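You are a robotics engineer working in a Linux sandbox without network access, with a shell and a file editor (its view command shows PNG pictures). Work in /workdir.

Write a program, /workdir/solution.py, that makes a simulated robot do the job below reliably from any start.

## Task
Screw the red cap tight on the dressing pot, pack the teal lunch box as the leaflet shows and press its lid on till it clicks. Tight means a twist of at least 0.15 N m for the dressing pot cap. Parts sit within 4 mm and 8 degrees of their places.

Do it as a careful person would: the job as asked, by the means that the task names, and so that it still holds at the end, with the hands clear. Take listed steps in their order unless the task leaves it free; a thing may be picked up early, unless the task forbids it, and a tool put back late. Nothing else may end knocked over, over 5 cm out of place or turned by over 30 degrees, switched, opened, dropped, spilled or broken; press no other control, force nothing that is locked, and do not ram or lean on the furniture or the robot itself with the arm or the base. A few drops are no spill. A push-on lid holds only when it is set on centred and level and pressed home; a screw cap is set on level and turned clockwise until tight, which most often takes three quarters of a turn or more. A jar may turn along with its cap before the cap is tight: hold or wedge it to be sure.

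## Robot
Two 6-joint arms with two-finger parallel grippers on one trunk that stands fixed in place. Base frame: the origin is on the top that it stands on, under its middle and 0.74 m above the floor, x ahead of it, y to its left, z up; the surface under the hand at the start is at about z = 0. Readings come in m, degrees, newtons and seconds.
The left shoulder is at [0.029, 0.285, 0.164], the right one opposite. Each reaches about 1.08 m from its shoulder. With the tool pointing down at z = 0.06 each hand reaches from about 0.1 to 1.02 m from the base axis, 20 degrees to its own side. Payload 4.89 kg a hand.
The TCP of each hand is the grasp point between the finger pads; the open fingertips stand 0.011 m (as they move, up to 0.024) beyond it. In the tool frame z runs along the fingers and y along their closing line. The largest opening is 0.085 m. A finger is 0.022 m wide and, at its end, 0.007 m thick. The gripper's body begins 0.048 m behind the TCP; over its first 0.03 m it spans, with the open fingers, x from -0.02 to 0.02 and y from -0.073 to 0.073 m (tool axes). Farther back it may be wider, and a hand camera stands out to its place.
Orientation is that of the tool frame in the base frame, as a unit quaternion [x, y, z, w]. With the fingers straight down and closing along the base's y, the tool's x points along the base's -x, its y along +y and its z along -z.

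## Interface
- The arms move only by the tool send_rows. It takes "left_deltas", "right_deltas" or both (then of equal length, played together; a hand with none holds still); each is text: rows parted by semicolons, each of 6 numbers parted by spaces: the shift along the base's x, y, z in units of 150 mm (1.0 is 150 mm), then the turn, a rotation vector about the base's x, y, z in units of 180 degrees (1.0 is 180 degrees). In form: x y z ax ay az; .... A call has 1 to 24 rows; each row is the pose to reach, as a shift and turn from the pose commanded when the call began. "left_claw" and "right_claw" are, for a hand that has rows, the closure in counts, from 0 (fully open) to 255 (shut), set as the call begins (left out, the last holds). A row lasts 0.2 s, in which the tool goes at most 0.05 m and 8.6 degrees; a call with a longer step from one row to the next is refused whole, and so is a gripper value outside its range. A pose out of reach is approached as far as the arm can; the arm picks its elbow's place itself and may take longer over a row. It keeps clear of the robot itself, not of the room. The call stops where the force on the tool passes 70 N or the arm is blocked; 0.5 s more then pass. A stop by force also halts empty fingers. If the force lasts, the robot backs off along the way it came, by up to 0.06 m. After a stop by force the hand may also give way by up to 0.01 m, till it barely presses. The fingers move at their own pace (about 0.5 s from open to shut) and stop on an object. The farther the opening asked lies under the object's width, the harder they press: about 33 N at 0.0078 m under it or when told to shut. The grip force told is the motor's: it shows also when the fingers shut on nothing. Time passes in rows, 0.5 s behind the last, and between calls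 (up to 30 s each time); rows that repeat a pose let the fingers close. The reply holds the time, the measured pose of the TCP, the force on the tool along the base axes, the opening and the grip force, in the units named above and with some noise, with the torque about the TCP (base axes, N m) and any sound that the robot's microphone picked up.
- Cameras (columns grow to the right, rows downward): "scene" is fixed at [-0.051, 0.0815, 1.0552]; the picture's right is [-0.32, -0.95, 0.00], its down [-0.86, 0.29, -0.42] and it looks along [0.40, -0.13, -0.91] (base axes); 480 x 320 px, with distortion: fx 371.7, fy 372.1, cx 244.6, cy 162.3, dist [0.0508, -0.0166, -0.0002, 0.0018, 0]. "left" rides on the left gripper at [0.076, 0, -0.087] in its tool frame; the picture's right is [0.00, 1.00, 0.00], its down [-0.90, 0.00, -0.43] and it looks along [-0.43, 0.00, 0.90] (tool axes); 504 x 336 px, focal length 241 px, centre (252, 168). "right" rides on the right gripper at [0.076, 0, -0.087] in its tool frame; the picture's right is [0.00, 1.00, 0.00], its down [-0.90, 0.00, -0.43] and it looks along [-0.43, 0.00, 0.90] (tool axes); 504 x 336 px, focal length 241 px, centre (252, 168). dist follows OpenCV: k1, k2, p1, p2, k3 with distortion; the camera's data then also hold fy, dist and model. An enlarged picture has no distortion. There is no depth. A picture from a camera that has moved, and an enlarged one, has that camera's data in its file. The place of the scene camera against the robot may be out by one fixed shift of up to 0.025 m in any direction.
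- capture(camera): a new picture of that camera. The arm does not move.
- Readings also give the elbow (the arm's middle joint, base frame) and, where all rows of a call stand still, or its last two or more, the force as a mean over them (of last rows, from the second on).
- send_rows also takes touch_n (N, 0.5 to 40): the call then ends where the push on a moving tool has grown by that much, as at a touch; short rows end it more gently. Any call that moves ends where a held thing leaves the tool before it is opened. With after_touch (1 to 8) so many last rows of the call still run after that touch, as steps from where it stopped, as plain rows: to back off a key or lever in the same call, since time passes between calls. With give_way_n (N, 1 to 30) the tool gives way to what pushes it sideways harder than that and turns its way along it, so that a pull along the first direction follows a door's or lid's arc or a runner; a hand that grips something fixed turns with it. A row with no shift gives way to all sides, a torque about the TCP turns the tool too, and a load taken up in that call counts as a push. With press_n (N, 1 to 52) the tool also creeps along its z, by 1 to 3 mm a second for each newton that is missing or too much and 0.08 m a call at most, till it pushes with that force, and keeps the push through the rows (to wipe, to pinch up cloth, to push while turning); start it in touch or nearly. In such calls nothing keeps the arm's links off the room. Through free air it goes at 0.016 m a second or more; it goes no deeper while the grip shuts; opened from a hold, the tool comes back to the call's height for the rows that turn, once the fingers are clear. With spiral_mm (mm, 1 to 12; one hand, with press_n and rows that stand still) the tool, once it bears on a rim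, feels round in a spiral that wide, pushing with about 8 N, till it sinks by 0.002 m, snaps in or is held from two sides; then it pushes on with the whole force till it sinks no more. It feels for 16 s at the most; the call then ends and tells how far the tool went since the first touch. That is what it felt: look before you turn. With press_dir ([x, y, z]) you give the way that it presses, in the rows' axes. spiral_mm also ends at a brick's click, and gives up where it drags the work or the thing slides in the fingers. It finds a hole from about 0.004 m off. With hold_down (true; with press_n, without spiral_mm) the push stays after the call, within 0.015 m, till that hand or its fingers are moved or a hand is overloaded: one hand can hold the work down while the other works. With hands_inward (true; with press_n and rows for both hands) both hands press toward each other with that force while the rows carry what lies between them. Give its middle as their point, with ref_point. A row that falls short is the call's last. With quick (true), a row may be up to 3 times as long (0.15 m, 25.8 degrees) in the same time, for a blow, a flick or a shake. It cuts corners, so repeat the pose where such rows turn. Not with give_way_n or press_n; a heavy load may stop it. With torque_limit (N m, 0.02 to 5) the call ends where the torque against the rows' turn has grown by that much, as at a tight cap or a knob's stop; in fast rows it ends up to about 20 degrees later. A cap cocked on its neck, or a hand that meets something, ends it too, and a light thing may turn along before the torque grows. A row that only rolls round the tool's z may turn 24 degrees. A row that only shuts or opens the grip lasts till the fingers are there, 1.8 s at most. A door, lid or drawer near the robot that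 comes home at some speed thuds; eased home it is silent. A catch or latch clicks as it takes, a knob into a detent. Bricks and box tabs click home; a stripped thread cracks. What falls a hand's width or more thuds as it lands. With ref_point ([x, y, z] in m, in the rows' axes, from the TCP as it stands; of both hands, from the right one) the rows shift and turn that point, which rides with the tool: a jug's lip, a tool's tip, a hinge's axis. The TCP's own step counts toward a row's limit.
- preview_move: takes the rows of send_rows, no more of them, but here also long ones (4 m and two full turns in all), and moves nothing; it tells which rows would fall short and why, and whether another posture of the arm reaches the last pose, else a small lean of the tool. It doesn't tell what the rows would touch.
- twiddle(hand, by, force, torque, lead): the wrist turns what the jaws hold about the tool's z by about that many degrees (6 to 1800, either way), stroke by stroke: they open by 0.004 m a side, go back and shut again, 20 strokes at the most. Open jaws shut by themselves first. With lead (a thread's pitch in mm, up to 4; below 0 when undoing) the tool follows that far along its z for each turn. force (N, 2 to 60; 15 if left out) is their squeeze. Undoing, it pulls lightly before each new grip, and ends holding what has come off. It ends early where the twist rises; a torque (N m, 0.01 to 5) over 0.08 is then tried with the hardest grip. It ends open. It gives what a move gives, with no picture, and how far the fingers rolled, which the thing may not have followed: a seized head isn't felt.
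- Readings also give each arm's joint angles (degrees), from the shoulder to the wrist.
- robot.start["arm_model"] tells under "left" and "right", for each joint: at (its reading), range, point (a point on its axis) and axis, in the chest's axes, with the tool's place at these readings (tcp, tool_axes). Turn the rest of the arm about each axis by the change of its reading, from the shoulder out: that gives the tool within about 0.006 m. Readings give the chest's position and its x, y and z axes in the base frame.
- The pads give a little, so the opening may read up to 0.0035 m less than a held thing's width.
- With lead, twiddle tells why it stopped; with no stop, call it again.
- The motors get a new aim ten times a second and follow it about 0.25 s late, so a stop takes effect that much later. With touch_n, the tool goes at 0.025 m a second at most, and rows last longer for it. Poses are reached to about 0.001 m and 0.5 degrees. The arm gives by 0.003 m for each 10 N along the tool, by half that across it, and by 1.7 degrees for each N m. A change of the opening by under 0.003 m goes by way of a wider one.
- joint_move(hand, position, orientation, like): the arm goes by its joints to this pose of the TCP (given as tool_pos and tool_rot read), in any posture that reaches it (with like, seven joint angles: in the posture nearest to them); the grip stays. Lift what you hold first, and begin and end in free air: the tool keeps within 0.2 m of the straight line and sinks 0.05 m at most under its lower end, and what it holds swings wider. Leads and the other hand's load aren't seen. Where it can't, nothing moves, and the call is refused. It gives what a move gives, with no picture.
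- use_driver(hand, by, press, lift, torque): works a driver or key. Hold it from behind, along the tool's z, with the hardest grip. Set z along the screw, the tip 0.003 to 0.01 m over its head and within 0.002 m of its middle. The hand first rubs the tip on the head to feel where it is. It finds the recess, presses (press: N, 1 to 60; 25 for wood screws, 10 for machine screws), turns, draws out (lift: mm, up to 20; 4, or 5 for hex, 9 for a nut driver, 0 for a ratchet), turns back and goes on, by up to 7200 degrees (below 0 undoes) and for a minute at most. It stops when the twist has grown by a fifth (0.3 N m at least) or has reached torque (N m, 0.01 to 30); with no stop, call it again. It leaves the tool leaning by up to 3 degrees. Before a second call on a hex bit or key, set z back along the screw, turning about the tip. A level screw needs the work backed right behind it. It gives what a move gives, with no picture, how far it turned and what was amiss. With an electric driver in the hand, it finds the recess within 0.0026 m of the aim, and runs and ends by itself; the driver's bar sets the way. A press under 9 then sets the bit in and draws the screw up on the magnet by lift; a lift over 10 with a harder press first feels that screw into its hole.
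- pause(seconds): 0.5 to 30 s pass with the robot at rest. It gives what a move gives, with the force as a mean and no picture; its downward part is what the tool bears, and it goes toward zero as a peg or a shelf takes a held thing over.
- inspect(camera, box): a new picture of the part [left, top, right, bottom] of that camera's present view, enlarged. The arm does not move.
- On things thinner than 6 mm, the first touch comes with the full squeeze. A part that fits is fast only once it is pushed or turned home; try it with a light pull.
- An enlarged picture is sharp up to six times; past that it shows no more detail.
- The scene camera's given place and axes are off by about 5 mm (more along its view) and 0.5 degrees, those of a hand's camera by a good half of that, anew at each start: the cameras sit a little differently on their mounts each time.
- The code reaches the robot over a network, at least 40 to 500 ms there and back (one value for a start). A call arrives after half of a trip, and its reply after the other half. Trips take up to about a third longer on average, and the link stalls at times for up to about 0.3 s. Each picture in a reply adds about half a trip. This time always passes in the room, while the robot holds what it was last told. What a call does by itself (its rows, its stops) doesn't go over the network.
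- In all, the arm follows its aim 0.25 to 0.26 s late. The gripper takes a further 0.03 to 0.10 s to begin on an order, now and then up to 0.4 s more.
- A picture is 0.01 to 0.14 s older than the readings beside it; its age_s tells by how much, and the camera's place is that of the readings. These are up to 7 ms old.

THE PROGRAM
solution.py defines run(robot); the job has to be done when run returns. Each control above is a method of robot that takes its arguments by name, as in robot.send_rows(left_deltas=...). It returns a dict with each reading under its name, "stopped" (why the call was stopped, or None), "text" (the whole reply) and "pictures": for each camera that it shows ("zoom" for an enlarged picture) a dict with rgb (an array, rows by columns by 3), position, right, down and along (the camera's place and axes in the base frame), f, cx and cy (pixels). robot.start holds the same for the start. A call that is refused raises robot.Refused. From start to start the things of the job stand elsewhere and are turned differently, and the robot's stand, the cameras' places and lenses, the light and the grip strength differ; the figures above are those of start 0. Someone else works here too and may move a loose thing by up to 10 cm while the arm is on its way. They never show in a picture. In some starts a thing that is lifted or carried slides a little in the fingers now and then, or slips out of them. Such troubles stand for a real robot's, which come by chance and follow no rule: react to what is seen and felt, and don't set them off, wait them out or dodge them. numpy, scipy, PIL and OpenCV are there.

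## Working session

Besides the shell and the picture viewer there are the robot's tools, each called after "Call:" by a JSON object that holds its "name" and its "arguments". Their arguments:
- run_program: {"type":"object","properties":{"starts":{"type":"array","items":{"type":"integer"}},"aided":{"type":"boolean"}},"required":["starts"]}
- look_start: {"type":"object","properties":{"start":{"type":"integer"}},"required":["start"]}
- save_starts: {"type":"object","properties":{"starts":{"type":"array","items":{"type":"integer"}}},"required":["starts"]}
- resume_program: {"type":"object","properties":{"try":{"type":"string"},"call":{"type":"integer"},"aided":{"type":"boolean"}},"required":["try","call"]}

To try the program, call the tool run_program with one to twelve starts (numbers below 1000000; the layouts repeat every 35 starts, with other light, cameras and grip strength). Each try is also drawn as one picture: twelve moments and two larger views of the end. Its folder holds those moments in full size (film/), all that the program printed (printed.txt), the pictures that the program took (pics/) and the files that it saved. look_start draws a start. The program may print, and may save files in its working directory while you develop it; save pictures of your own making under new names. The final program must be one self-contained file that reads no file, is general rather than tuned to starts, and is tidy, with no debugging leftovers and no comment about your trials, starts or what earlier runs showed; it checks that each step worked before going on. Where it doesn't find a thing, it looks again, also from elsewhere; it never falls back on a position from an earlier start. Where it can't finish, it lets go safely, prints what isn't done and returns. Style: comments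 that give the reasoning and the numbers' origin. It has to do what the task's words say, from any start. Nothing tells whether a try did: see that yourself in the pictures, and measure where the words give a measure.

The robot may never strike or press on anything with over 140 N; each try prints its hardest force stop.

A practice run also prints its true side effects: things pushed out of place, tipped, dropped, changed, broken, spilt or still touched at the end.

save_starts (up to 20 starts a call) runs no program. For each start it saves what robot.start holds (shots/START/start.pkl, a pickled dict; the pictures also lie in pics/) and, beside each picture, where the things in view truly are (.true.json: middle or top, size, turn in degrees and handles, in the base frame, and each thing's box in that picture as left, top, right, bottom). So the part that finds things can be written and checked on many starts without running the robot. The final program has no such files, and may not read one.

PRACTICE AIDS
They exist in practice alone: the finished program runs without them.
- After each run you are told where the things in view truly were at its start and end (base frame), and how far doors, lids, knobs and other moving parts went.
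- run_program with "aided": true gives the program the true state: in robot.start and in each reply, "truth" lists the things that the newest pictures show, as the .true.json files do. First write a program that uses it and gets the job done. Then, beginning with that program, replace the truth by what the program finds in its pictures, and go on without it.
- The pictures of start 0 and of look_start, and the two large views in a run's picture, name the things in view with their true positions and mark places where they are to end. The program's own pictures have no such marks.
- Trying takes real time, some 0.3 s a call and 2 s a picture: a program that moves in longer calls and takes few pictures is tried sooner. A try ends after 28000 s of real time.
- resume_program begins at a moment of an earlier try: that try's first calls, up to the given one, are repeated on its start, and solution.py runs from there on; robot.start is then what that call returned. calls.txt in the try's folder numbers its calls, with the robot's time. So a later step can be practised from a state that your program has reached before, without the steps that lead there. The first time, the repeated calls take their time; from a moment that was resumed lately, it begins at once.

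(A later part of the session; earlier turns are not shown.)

View /workdir/v/a.png

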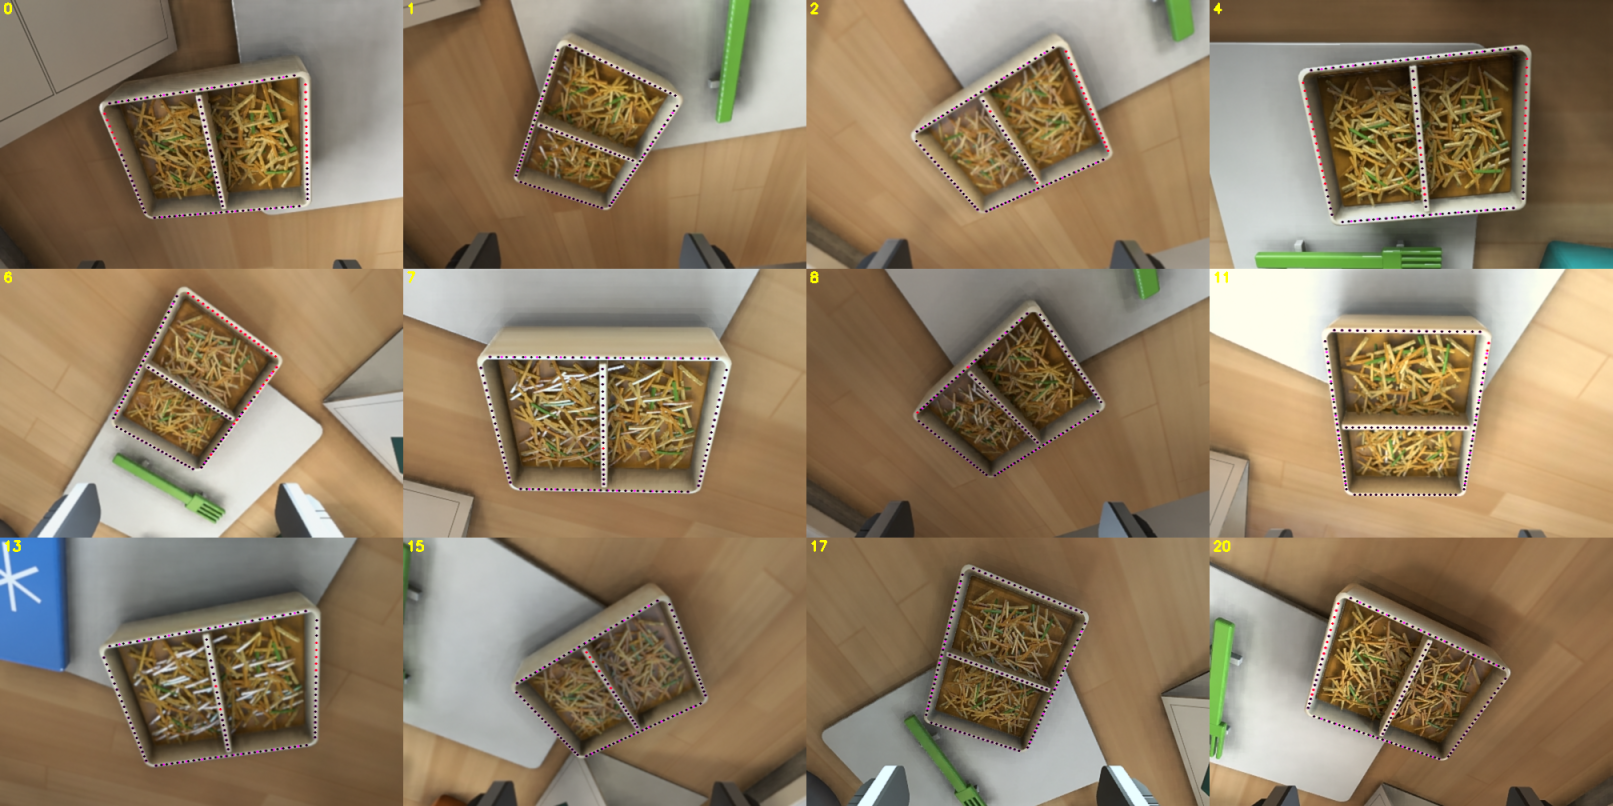

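```bash
cd /workdir && ls -la . src data v | head -120 && wc -l src/*.py && cat src/10_head.py src/20_parts.py
```

```text
.:
total 124
drwxr-xr-x 10 agent agent  4096 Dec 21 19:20 .
drwxr-xr-x 22 root  root   4096 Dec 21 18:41 ..
drwxr-xr-x  2 agent agent  4096 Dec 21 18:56 __pycache__
-rw-r--r--  1 agent agent  3976 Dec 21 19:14 collect.py
drwxr-xr-x  2 agent agent  4096 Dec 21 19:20 data
-rw-r--r--  1 agent agent  3177 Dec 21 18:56 dev.py
-rw-r--r--  1 agent agent  3248 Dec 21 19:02 fit0.py
-rw-r--r--  1 agent agent  2676 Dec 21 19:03 fit1.py
-rw-r--r--  1 agent agent  1613 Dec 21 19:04 fit2.py
-rw-r--r--  1 agent agent  1568 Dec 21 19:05 fit3.py
-rw-r--r--  1 agent agent  2304 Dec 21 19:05 fit4.py
-rw-r--r--  1 agent agent   763 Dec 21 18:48 mont.py
-rw-r--r--  1 agent agent  1845 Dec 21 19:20 off.py
drwxr-xr-x  2 agent agent  4096 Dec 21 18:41 pics
-rw-r--r--  1 agent agent  1318 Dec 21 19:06 room.py
drwxr-xr-x 21 agent agent  4096 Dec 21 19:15 runs
drwxr-xr-x 25 agent agent  4096 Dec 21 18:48 shots
-rw-r--r--  1 agent agent   288 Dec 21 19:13 showc.py
-rw-r--r--  1 agent agent 25815 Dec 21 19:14 solution.py
drwxr-xr-x  2 agent agent  4096 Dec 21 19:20 src
drwxr-xr-x  3 agent agent  4096 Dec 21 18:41 start0
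-rw-r--r--  1 agent agent  1966 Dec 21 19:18 t_col.py
-rw-r--r--  1 agent agent  1627 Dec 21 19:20 t_fit.py
-rw-r--r--  1 agent agent   514 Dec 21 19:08 t_kin.py
drwxr-xr-x  2 agent agent  4096 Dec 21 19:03 v

data:
total 290352
drwxr-xr-x  2 agent agent     4096 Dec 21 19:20 .
drwxr-xr-x 10 agent agent     4096 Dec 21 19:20 ..
-rw-r--r--  1 agent agent 12214741 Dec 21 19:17 c0.pkl
-rw-r--r--  1 agent agent 12214744 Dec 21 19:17 c1.pkl
-rw-r--r--  1 agent agent 11705835 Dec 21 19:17 c11.pkl
-rw-r--r--  1 agent agent 12214744 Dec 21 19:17 c13.pkl
-rw-r--r--  1 agent agent 12214744 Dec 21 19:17 c15.pkl
-rw-r--r--  1 agent agent 12214744 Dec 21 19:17 c17.pkl
-rw-r--r--  1 agent agent 12214744 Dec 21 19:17 c2.pkl
-rw-r--r--  1 agent agent 12214744 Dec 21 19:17 c20.pkl
-rw-r--r--  1 agent agent 10179163 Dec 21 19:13 c3.pkl
-rw-r--r--  1 agent agent 12214744 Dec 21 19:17 c4.pkl
-rw-r--r--  1 agent agent 12214744 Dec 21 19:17 c6.pkl
-rw-r--r--  1 agent agent  9670182 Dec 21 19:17 c7.pkl
-rw-r--r--  1 agent agent 12214744 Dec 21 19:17 c8.pkl
-rw-r--r--  1 agent agent 12216422 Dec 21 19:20 f0.pkl
-rw-r--r--  1 agent agent 12216425 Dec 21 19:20 f1.pkl
-rw-r--r--  1 agent agent 11707337 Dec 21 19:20 f11.pkl
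-rw-r--r--  1 agent agent 12216425 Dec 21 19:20 f13.pkl
-rw-r--r--  1 agent agent 12216425 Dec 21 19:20 f15.pkl
-rw-r--r--  1 agent agent 12216425 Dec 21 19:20 f17.pkl
-rw-r--r--  1 agent agent 12216425 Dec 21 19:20 f2.pkl
-rw-r--r--  1 agent agent 12216425 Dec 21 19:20 f20.pkl
-rw-r--r--  1 agent agent 12216425 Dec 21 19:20 f4.pkl
-rw-r--r--  1 agent agent 12216425 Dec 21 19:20 f6.pkl
-rw-r--r--  1 agent agent  9671318 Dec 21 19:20 f7.pkl
-rw-r--r--  1 agent agent 12216425 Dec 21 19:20 f8.pkl

src:
total 60
drwxr-xr-x  2 agent agent  4096 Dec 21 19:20 .
drwxr-xr-x 10 agent agent  4096 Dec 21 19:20 ..
-rw-r--r--  1 agent agent  2533 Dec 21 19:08 10_head.py
-rw-r--r--  1 agent agent  4465 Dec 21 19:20 20_parts.py
-rw-r--r--  1 agent agent 13464 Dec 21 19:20 30_vision.py
-rw-r--r--  1 agent agent  6510 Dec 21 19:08 40_body.py
-rw-r--r--  1 agent agent 12333 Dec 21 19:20 50_hand.py

v:
total 19520
drwxr-xr-x  2 agent agent     4096 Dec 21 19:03 .
drwxr-xr-x 10 agent agent     4096 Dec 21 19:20 ..
-rw-r--r--  1 agent agent  1771118 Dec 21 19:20 a.png
-rw-r--r--  1 agent agent  2837046 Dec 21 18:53 b.png
-rw-r--r--  1 agent agent 15336385 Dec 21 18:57 box16.pkl
-rw-r--r--  1 agent agent    19173 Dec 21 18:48 starts.txt
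-rw-r--r--  1 agent agent      292 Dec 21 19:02 x16.pkl
-rw-r--r--  1 agent agent      292 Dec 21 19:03 x16b.pkl
   86 src/10_head.py
   71 src/20_parts.py
  246 src/30_vision.py
  119 src/40_body.py
  236 src/50_hand.py
  758 total
"""Cap the dressing pot, pack the teal lunch box as its leaflet shows and click the lid on.

The hand cameras do all the seeing.  Each part is found by its colour, and its pose is measured
by fitting the outline of its known shape to enlarged pictures.  The cells of the box leave about
1 mm of play, so a part is measured once more in the fingers, right over the box, before it goes in.

Lengths are in metres, angles in degrees and forces in newtons.  A pose is a 4 x 4 matrix, in the
base frame unless said otherwise.
"""
import itertools

import cv2
import numpy as np
from scipy import ndimage
from scipy.optimize import least_squares
from scipy.spatial.transform import Rotation

X, Y, Z = np.eye(3)


class Trouble(Exception):
    """A step did not work; the caller looks again and tries anew."""


# ---------------------------------------------------------------------------------------------
# Poses

def shift(vector):
    pose = np.eye(4)
    pose[:3, 3] = vector
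    return pose


def turn(rotation_vector):
    pose = np.eye(4)
    pose[:3, :3] = cv2.Rodrigues(np.radians(np.asarray(rotation_vector, float)))[0]
    return pose


def inverse(pose):
    return np.linalg.inv(pose)


def apply(pose, points):
    return np.asarray(points) @ pose[:3, :3].T + pose[:3, 3]


def unit(vector):
    return vector / (np.linalg.norm(vector, axis=-1, keepdims=True) + 1e-12)


def turn_between(start, end):
    """The rotation vector, about the base's axes, that takes one pose's axes to the other's."""
    return Rotation.from_matrix(end[:3, :3] @ start[:3, :3].T).as_rotvec(degrees=True)


def gap(start, end):
    """How far two poses lie apart: (distance, angle)."""
    return np.linalg.norm(end[:3, 3] - start[:3, 3]), np.linalg.norm(turn_between(start, end))


def angle_between(a, b):
    return np.degrees(np.arccos(np.clip(unit(a) @ unit(b), -1, 1)))


def tilt_of(pose):
    return angle_between(pose[:3, 2], Z)


def yaw_of(pose):
    return np.degrees(np.arctan2(pose[1, 0], pose[0, 0]))


def blend(start, end, share):
    """The pose at a share of the straight way from start to end."""
    pose = turn(turn_between(start, end) * share) @ start
    pose[:3, 3] = start[:3, 3] + (end[:3, 3] - start[:3, 3]) * share
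    return pose


def pointing_down(point, yaw, lean=0.0):
    """A tool pose, fingers down.  At yaw 0 they close along y, with the camera on the -x side;
    a lean above 0 swings the gripper's body away from the camera's side."""
    return shift(point) @ turn(Z * yaw) @ turn(Y * (180 + lean))


# ---------------------------------------------------------------------------------------------
# The parts.  Each has its origin in the middle of its underside, z up and x along its length.
# The sizes were measured in calibrated pictures from many sides.

def rounded_block(length, width, bottom, top, corner, bevel=0.001, middle=0.0):
    """Points on a block with round corners and edges; a cylinder if the corners meet."""
    points = []
    steps = 13 if 2 * corner > 0.9 * width else 5
    for quarter, (sx, sy) in enumerate(((1, 1), (-1, 1), (-1, -1), (1, -1))):
        for around, up in itertools.product(np.radians(np.linspace(0, 90, steps) + 90 * quarter),
                                            np.radians([0, 45, 90])):
            radius, rise = corner - bevel + bevel * np.cos(up), bevel * (np.sin(up) - 1)
            x = middle + sx * (length / 2 - corner) + radius * np.cos(around)
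            y = sy * (width / 2 - corner) + radius * np.sin(around)
            points += [[x, y, top + rise], [x, y, bottom - rise]]
    return np.array(points)


def cylinder(diameter, bottom, top, bevel=0.001):
    return rounded_block(diameter, diameter, bottom, top, diameter / 2, bevel)


class Part:
    """A rigid thing as the cameras see it.

    pieces: (colour, points) of convex pieces whose outline shows against other colours.
    ridges: (start, end) of the tops of thin walls, which show as bright lines.
    turns: in how many turns about z it looks the same; 0 for a round thing.
    """

    def __init__(self, name, size, colour, pieces=(), ridges=(), turns=2):
        self.name, self.size, self.colour = name, np.array(size), colour
        self.pieces, self.ridges, self.turns = list(pieces), np.array(ridges, float), turns
        self.middle = Z * self.size[2] / 2
        self.corners = np.array(list(itertools.product((-0.5, 0.5), (-0.5, 0.5), (0, 1)))) * self.size
        self.hull = np.vstack([points for _, points in self.pieces]) if self.pieces else self.corners
        radius = min(self.size.min() / 2, 0.02)
        axes = [np.linspace(-half, half, int(np.ceil(half / 0.012)) + 1) for half in self.size / 2 - radius]
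        self.balls = np.array([[*(centre + self.middle), radius] for centre in np.array(list(itertools.product(*axes)))])


WALL = 0.003
BOX = Part('lunch box', (0.200, 0.135, 0.066), 'teal',
           [('teal', rounded_block(0.2003, 0.1353, 0.004, 0.066, 0.006))], turns=1)
# The tops of the long divider and the two cross dividers tell the box's ends apart.
BOX_DIVIDERS = Part('dividers', BOX.size, 'teal', ridges=[[[-0.09, 0.03725, 0.054], [0.09, 0.03725, 0.054]],
                                                          [[0.0345, -0.055, 0.036], [0.0345, 0.03, 0.036]],
                                                          [[0.04, -0.0145, 0.036], [0.09, -0.0145, 0.036]]])
ICE = Part('ice brick', (0.110, 0.055, 0.016), 'blue', [('blue', rounded_block(0.110, 0.055, 0, 0.016, 0.004, 0.003))])
# Cream hardly shows against the white board, so the salad tub is measured by its rim and divider.
SALAD = Part('salad tub', (0.127, 0.097, 0.040), 'salad',
             ridges=[[[-0.056, s * 0.047, 0.040], [0.056, s * 0.047, 0.040]] for s in (-1, 1)]
             + [[[x, -0.041, 0.040], [x, 0.041, 0.040]] for x in (-0.062, 0, 0.062)])
POT = Part('dressing pot', (0.042, 0.042, 0.056), 'yellow',
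           [('yellow', cylinder(0.042, 0, 0.046)), ('yellow', cylinder(0.037, 0.040, 0.056))], turns=0)
CAP = Part('cap', (0.044, 0.044, 0.014), 'red', [('red', cylinder(0.044, 0, 0.014))], turns=0)
CAP_SEAT = 0.044        # height of the tight cap's lower edge on the pot
CAPPED_POT = Part('capped dressing pot', (0.044, 0.044, CAP_SEAT + 0.014), 'red',
                  [('yellow', cylinder(0.042, 0, CAP_SEAT)), ('red', cylinder(0.044, CAP_SEAT, CAP_SEAT + 0.014))],
                  turns=0)
CHICKPEAS = Part('chickpea tub', (0.058, 0.046, 0.056), 'orange',
                 [('orange', rounded_block(0.058, 0.046, 0, 0.056, 0.005))])
FORK = Part('fork', (0.145, 0.022, 0.008), 'green',
            [('green', rounded_block(0.100, 0.012, 0, 0.008, 0.002, middle=-0.0225)),
             ('green', rounded_block(0.047, 0.022, 0, 0.006, 0.002, middle=0.049))], turns=1)
LID_TOP = 0.014
LID = Part('lid', (0.208, 0.142, 0.036), 'teal',
           [('teal', rounded_block(0.208, 0.142, 0, LID_TOP, 0.008, 0.002)),
            ('handle', rounded_block(0.060, 0.014, LID_TOP, 0.036, 0.002, 0.002))])
```

```bash
cd /workdir && cat src/30_vision.py
```

```text
# ---------------------------------------------------------------------------------------------
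# Seeing

PICTURE_SIZE = np.array([504, 336])
FOCAL_LENGTH = 240.9
# The stated place of a hand camera in the tool frame; its axes are right, down and along.
CAMERA = np.array([[0, -0.9027, -0.4303, 0.076], [1, 0, 0, 0], [0, -0.4303, 0.9027, -0.087], [0, 0, 0, 1]])
# A line of sight 12 degrees above the picture's middle passes well clear of the fingers.
SIGHT = CAMERA[:3, :3] @ [0, -np.sin(np.radians(12)), np.cos(np.radians(12))]

# Each camera's colour cast is taken out by bringing the table's wood to this mix of red, green
# and blue.  Wood then has a hue of about 33 degrees and a saturation under 0.55.
WOOD = np.array([1.23, 1.0, 0.71], np.float32)
# colour: (hue, half the spread of hues, least saturation)
COLOURS = {'teal': (175, 28, 0.26), 'blue': (216, 14, 0.42), 'green': (98, 28, 0.33),
           'red': (358, 14, 0.42), 'yellow': (50, 10, 0.55), 'orange': (22, 10, 0.61)}


def ramp(values, middle, width):
    return np.clip((values - middle) / width + 0.5, 0, 1)


def colour_share(rgb, colour):
    """From 0 to 1: how surely each pixel has the colour."""
    if colour == 'handle':
        return 1 - colour_share(rgb, 'teal')
    hue, saturation, value = np.moveaxis(cv2.cvtColor(rgb, cv2.COLOR_RGB2HSV), -1, 0)
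    if colour == 'wood':
        return ramp(12 - np.abs(hue - 32), 0, 4) * ramp(saturation, 0.27, 0.06) * ramp(-saturation, -0.62, 0.06)
    middle, spread, least = COLOURS[colour]
    return (ramp(spread - np.abs((hue - middle + 180) % 360 - 180), 0, 5)
            * ramp(saturation, least, 0.14) * ramp(value, 16, 12))


def wood_balance(rgb):
    """Gains for a camera, from a picture whose middle shows mostly table."""
    rgb = rgb[:, 110:-110].astype(np.float32)
    hue, saturation, value = np.moveaxis(cv2.cvtColor(rgb, cv2.COLOR_RGB2HSV), -1, 0)
    wood = rgb[(hue > 10) & (hue < 60) & (saturation > 0.25) & (value > 50) & (value < 250)]
    if len(wood) < 1000:
        raise Trouble('the table is not in view')
    return WOOD / np.median(wood / wood[:, 1:2], axis=0)


class View:
    """A picture of a hand camera, with the camera's pose and the robot's links that were in the way."""

    def __init__(self, hand, picture=None):
        self.hand = hand
        self.stated = hand.pose @ CAMERA
        self.focal, self.centre = FOCAL_LENGTH, PICTURE_SIZE / 2
        if picture is None:
            return
        # The picture's axes have more digits than the tool's reading, but its position is a
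        # millimetre or two off, while the tool's is true.
        self.stated[:3, :3] = np.array([picture['right'], picture['down'], picture['along']]).T
        self.stated[:3, 3] = hand.pose[:3, 3] - (self.stated @ inverse(CAMERA))[:3, :3] @ -CAMERA[:3, 3]
        self.focal, self.centre = picture['f'], np.array([picture['cx'], picture['cy']]) - 0.5
        if hand.gains is None:
            hand.gains = wood_balance(picture['rgb'])
        self.rgb = cv2.GaussianBlur(picture['rgb'].astype(np.float32), (0, 0), 0.6) * hand.gains
        links = np.vstack([MAST] + [arm_foot_balls(h.side) for h in (hand, hand.other)]
                          + [h.balls(h.pose[None], bare=True)[0] for h in (hand, hand.other)])
        self.links = links[np.linalg.norm(links[:, :3] - self.stated[:3, 3], axis=1) > links[:, 3] + 0.02]

    @property
    def camera(self):
        return self.stated @ self.hand.mount

    def project(self, points):
        local = apply(inverse(self.camera), points)
        return local[..., :2] / np.maximum(local[..., 2:], 1e-3) * self.focal + self.centre

    def pixel_size(self, points):
        return apply(inverse(self.camera), points)[..., 2] / self.focal

    def shows(self, points, border=3):
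        """Whether points lie in the picture and not behind a part of the robot."""
        pixels = self.project(points)
        inside = ((pixels > border) & (pixels < PICTURE_SIZE - 1 - border)).all(-1)
        rays, links = points[inside] - self.camera[:3, 3], self.links[:, :3] - self.camera[:3, 3]
        length = np.linalg.norm(rays, axis=1, keepdims=True)
        along = np.clip((rays / length) @ links.T, 0, length)
        squares = (links ** 2).sum(1) - 2 * along * ((rays / length) @ links.T) + along ** 2
        inside[inside] = (squares > (self.links[:, 3] + 0.0015) ** 2).all(1)
        return inside

    def sample(self, pixels, image=None):
        pixels = pixels.astype(np.float32)
        return cv2.remap(self.rgb if image is None else image, pixels[..., 0], pixels[..., 1],
                         cv2.INTER_LINEAR, borderMode=cv2.BORDER_REPLICATE)


def outline_points(view, part, pose):
    """For each piece: its colour, points on its outline (part frame) and the outward directions."""
    hulls = []
    for _, points in part.pieces:
        pixels = view.project(apply(pose, points))
        order = cv2.convexHull(pixels.astype(np.float32), returnPoints=False)[:, 0]
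        hulls.append((points[order], pixels[order]))
    for (colour, _), (points, pixels) in zip(part.pieces, hulls):
        sides = np.roll(pixels, -1, 0) - pixels
        ends = np.append(0, np.cumsum(np.linalg.norm(sides, axis=1)))
        spots = np.linspace(0, ends[-1], int(np.clip(ends[-1] / 4, 16, 120)), endpoint=False)
        side = np.searchsorted(ends, spots, side='right') - 1
        share = ((spots - ends[side]) / np.diff(ends)[side])[:, None]
        spots = points[side] * (1 - share) + np.roll(points, -1, 0)[side] * share
        outward = unit(sides[side][:, ::-1] * [1, -1])
        keep = np.ones(len(spots), bool)
        for (other_colour, _), (_, other) in zip(part.pieces, hulls):
            if other is not pixels and colour != 'handle' and other_colour != 'handle':
                keep &= [cv2.pointPolygonTest(other.astype(np.float32), tuple(pixel), True) < -1
                         for pixel in view.project(apply(pose, spots))]
        yield colour, spots[keep], outward[keep]


def find_steps(view, colour, pixels, outward, reach):
    """Along each outward line, where the colour ends: (offset in pixels, whether it was found)."""
    offsets = np.arange(-np.ceil(reach) - 4, np.ceil(reach) + 4.1, 0.5)
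    lines = view.sample(pixels[:, None] + offsets[:, None] * outward[:, None])
    total = np.cumsum(colour_share(lines, colour), axis=1)
    step = (2 * total[:, 8:-8] - total[:, :-16] - total[:, 16:]) / 8
    best = (step * (1 - 0.3 * (offsets[8:-8] / (reach + 1)) ** 2)).argmax(1)
    rows = np.arange(len(best))
    # The edge lies where the blur has mixed the colours of its two sides half and half.
    window = lines[rows[:, None], best[:, None] + np.arange(2, 16)]
    inner, outer = window[:, :2].mean(1, keepdims=True), window[:, -2:].mean(1, keepdims=True)
    mix = ((window - outer) * (inner - outer)).sum(2) / (((inner - outer) ** 2).sum(2) + 1e-6)
    return offsets[best + 2] - 0.25 + 0.5 * np.clip(mix, 0, 1).sum(1), step[rows, best] > 0.4


def find_ridges(view, pixels, across, half_width, reach):
    """Along each line, the middle of a bright stripe: (offset in pixels, its contrast)."""
    fine = 4        # samples in half a stripe
    step = np.maximum(half_width, 0.9)[:, None] / fine
    count = int(np.ceil(reach / np.median(step))) + 1
    offsets = np.arange(-count - 2 * fine, count + 2 * fine + 1) * step
    lines = np.mean([view.sample(pixels[:, None] + offsets[..., None] * across[:, None]
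                                 + slide * across[:, None, ::-1] * [1, -1]) for slide in (-2, 0, 2)], axis=0)
    light = np.log(lines[..., 1] + 2 * lines[..., 2] + 30)
    stripe = np.concatenate([-np.ones(fine), [0], np.ones(2 * fine - 1) * 2 * fine / (2 * fine - 1), [0], -np.ones(fine)])[1:-1]
    stripe -= stripe.mean()
    contrast = ndimage.correlate1d(light, stripe / stripe.clip(0).sum(), axis=1)[:, 2 * fine:-2 * fine]
    best = (contrast * (1 - 0.4 * np.linspace(-1, 1, 2 * count + 1) ** 2))[:, 1:-1].argmax(1) + 1
    before, peak, after = (contrast[np.arange(len(best)), best + k] for k in (-1, 0, 1))
    between = np.clip((after - before) / (4 * peak - 2 * before - 2 * after + 1e-9), -1, 1)
    return (best - count + between) * step[:, 0], peak


def find_edges(view, part, pose, reach):
    """Match the part's outline and ridges to the picture, within reach of where they should be.

    Returns the matched points (part frame), for each the plane through the camera on which the
    picture puts it (camera frame, scaled to give distances in pixels), and how many were tried."""
    lines = list(outline_points(view, part, pose))
    if len(part.ridges):
        points, across = [], []
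        for start, end in part.ridges:
            count = int(np.linalg.norm(end - start) / 0.004)
            points.append(np.linspace(start, end, count))
            along = np.diff(view.project(apply(pose, [start, end])), axis=0)
            across.append(np.repeat(unit(along[:, ::-1] * [1, -1]), count, axis=0))
        lines.append((None, np.vstack(points), np.vstack(across)))
    matched, planes, tried = [np.zeros((0, 3))], [np.zeros((0, 3))], 0
    for colour, points, directions in lines:
        shown = view.shows(apply(pose, points))
        if not shown.any():
            continue
        points, directions = points[shown], directions[shown]
        pixels, size = view.project(apply(pose, points)), view.pixel_size(apply(pose, points))
        pixel_reach = np.clip(reach / np.median(size), 2, 60)
        if colour is None:
            offsets, contrast = find_ridges(view, pixels, directions, WALL / 2 / size, pixel_reach)
            found = contrast > 0.06
        else:
            offsets, found = find_steps(view, colour, pixels, directions, pixel_reach)
        edge = ((pixels - view.centre) * directions).sum(1) + offsets
        matched.append(points[found])
        planes.append((np.column_stack([directions, -edge / view.focal]) / size[:, None])[found])
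        tried += len(points)
    return np.vstack(matched), np.vstack(planes), tried


def nudge(six):
    """A small move: a shift, then a rotation vector in radians."""
    return shift(six[:3]) @ turn(np.degrees(six[3:]))


def spreads(x, y, z, about_x, about_y, about_z):
    return np.append([x, y, z], np.radians([about_x, about_y, about_z]))


# How far a fit may be expected to move a part from the first guess.
FREE = spreads(0.03, 0.03, 0.02, 15, 15, 20)
ON_THE_TABLE = spreads(0.03, 0.03, 1e-5, 0.002, 0.002, 20)
MOUNT = spreads(0.004, 0.004, 0.004, 0.4, 0.4, 0.4)
FAR_REACH = (0.016, 0.012, 0.007, 0.004, 0.002, 0.0012)
NEAR_REACH = (0.006, 0.003, 0.0015, 0.0012)


class Fit:
    """The pose at which a part best matches some views, by robust least squares.

    spread tells how far it may differ from the guess, about the anchor (the part's middle if left
    out).  With a hand given, the place of that hand's camera is solved for too.  shares tells for
    each view what share of the edges in sight were found where the pose puts them."""

    def __init__(self, part, views, guess, spread=FREE, reaches=FAR_REACH, anchor=None, hand=None):
        anchor = guess @ shift(part.middle) if anchor is None else anchor
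        stiffness = 1 / np.append(spread, MOUNT) ** 2
        moved = np.zeros(12)
        self.part, self.pose = part, guess
        for reach in reaches:
            edges = [find_edges(view, part, self.pose, reach) for view in views]
            for _ in range(4):
                normal, pull = np.diag(stiffness), -stiffness * moved
                for view, (points, planes, _) in zip(views, edges):
                    slopes, misses = self.misses(view, points, planes, anchor @ shift(moved[:3]))
                    slopes[:, 6:] *= view.hand is hand
                    tolerance = max(0.6, 0.25 * reach / view.pixel_size(self.pose[:3, 3]))
                    # Neighbouring edge points share their errors, so each counts as good to a pixel.
                    weighted = slopes / (1 + (misses / tolerance) ** 2)[:, None] ** 1.5
                    normal, pull = normal + weighted.T @ slopes, pull - weighted.T @ misses
                change = np.linalg.solve(normal, pull)
                pivot = anchor @ shift(moved[:3])
                self.pose = pivot @ nudge(change[:6]) @ inverse(pivot) @ self.pose
                moved += change
                if hand is not None:
                    hand.mount = hand.mount @ nudge(change[6:])
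        self.doubt = np.sqrt(np.diag(np.linalg.inv(normal)))[:6]
        self.hits = np.array([(np.abs(self.misses(view, points, planes, anchor)[1])
                               < max(1.0, 0.0008 / view.pixel_size(self.pose[:3, 3]))).sum()
                              for view, (points, planes, _) in zip(views, edges)])
        self.tried = np.array([tried for _, _, tried in edges])
        self.shares = self.hits / np.maximum(self.tried, 20)
        self.share = self.hits.sum() / max(self.tried.sum(), 20)

    def misses(self, view, points, planes, pivot):
        """By how many pixels each point misses its edge, and how that changes with the unknowns."""
        world = apply(self.pose, points)
        in_camera, in_pivot = apply(inverse(view.camera), world), apply(inverse(pivot), world)
        normals = planes @ view.camera[:3, :3].T @ pivot[:3, :3]
        slopes = np.hstack([normals, np.cross(in_pivot, normals), -planes, -np.cross(in_camera, planes)])
        return slopes, (planes * in_camera).sum(1)
```

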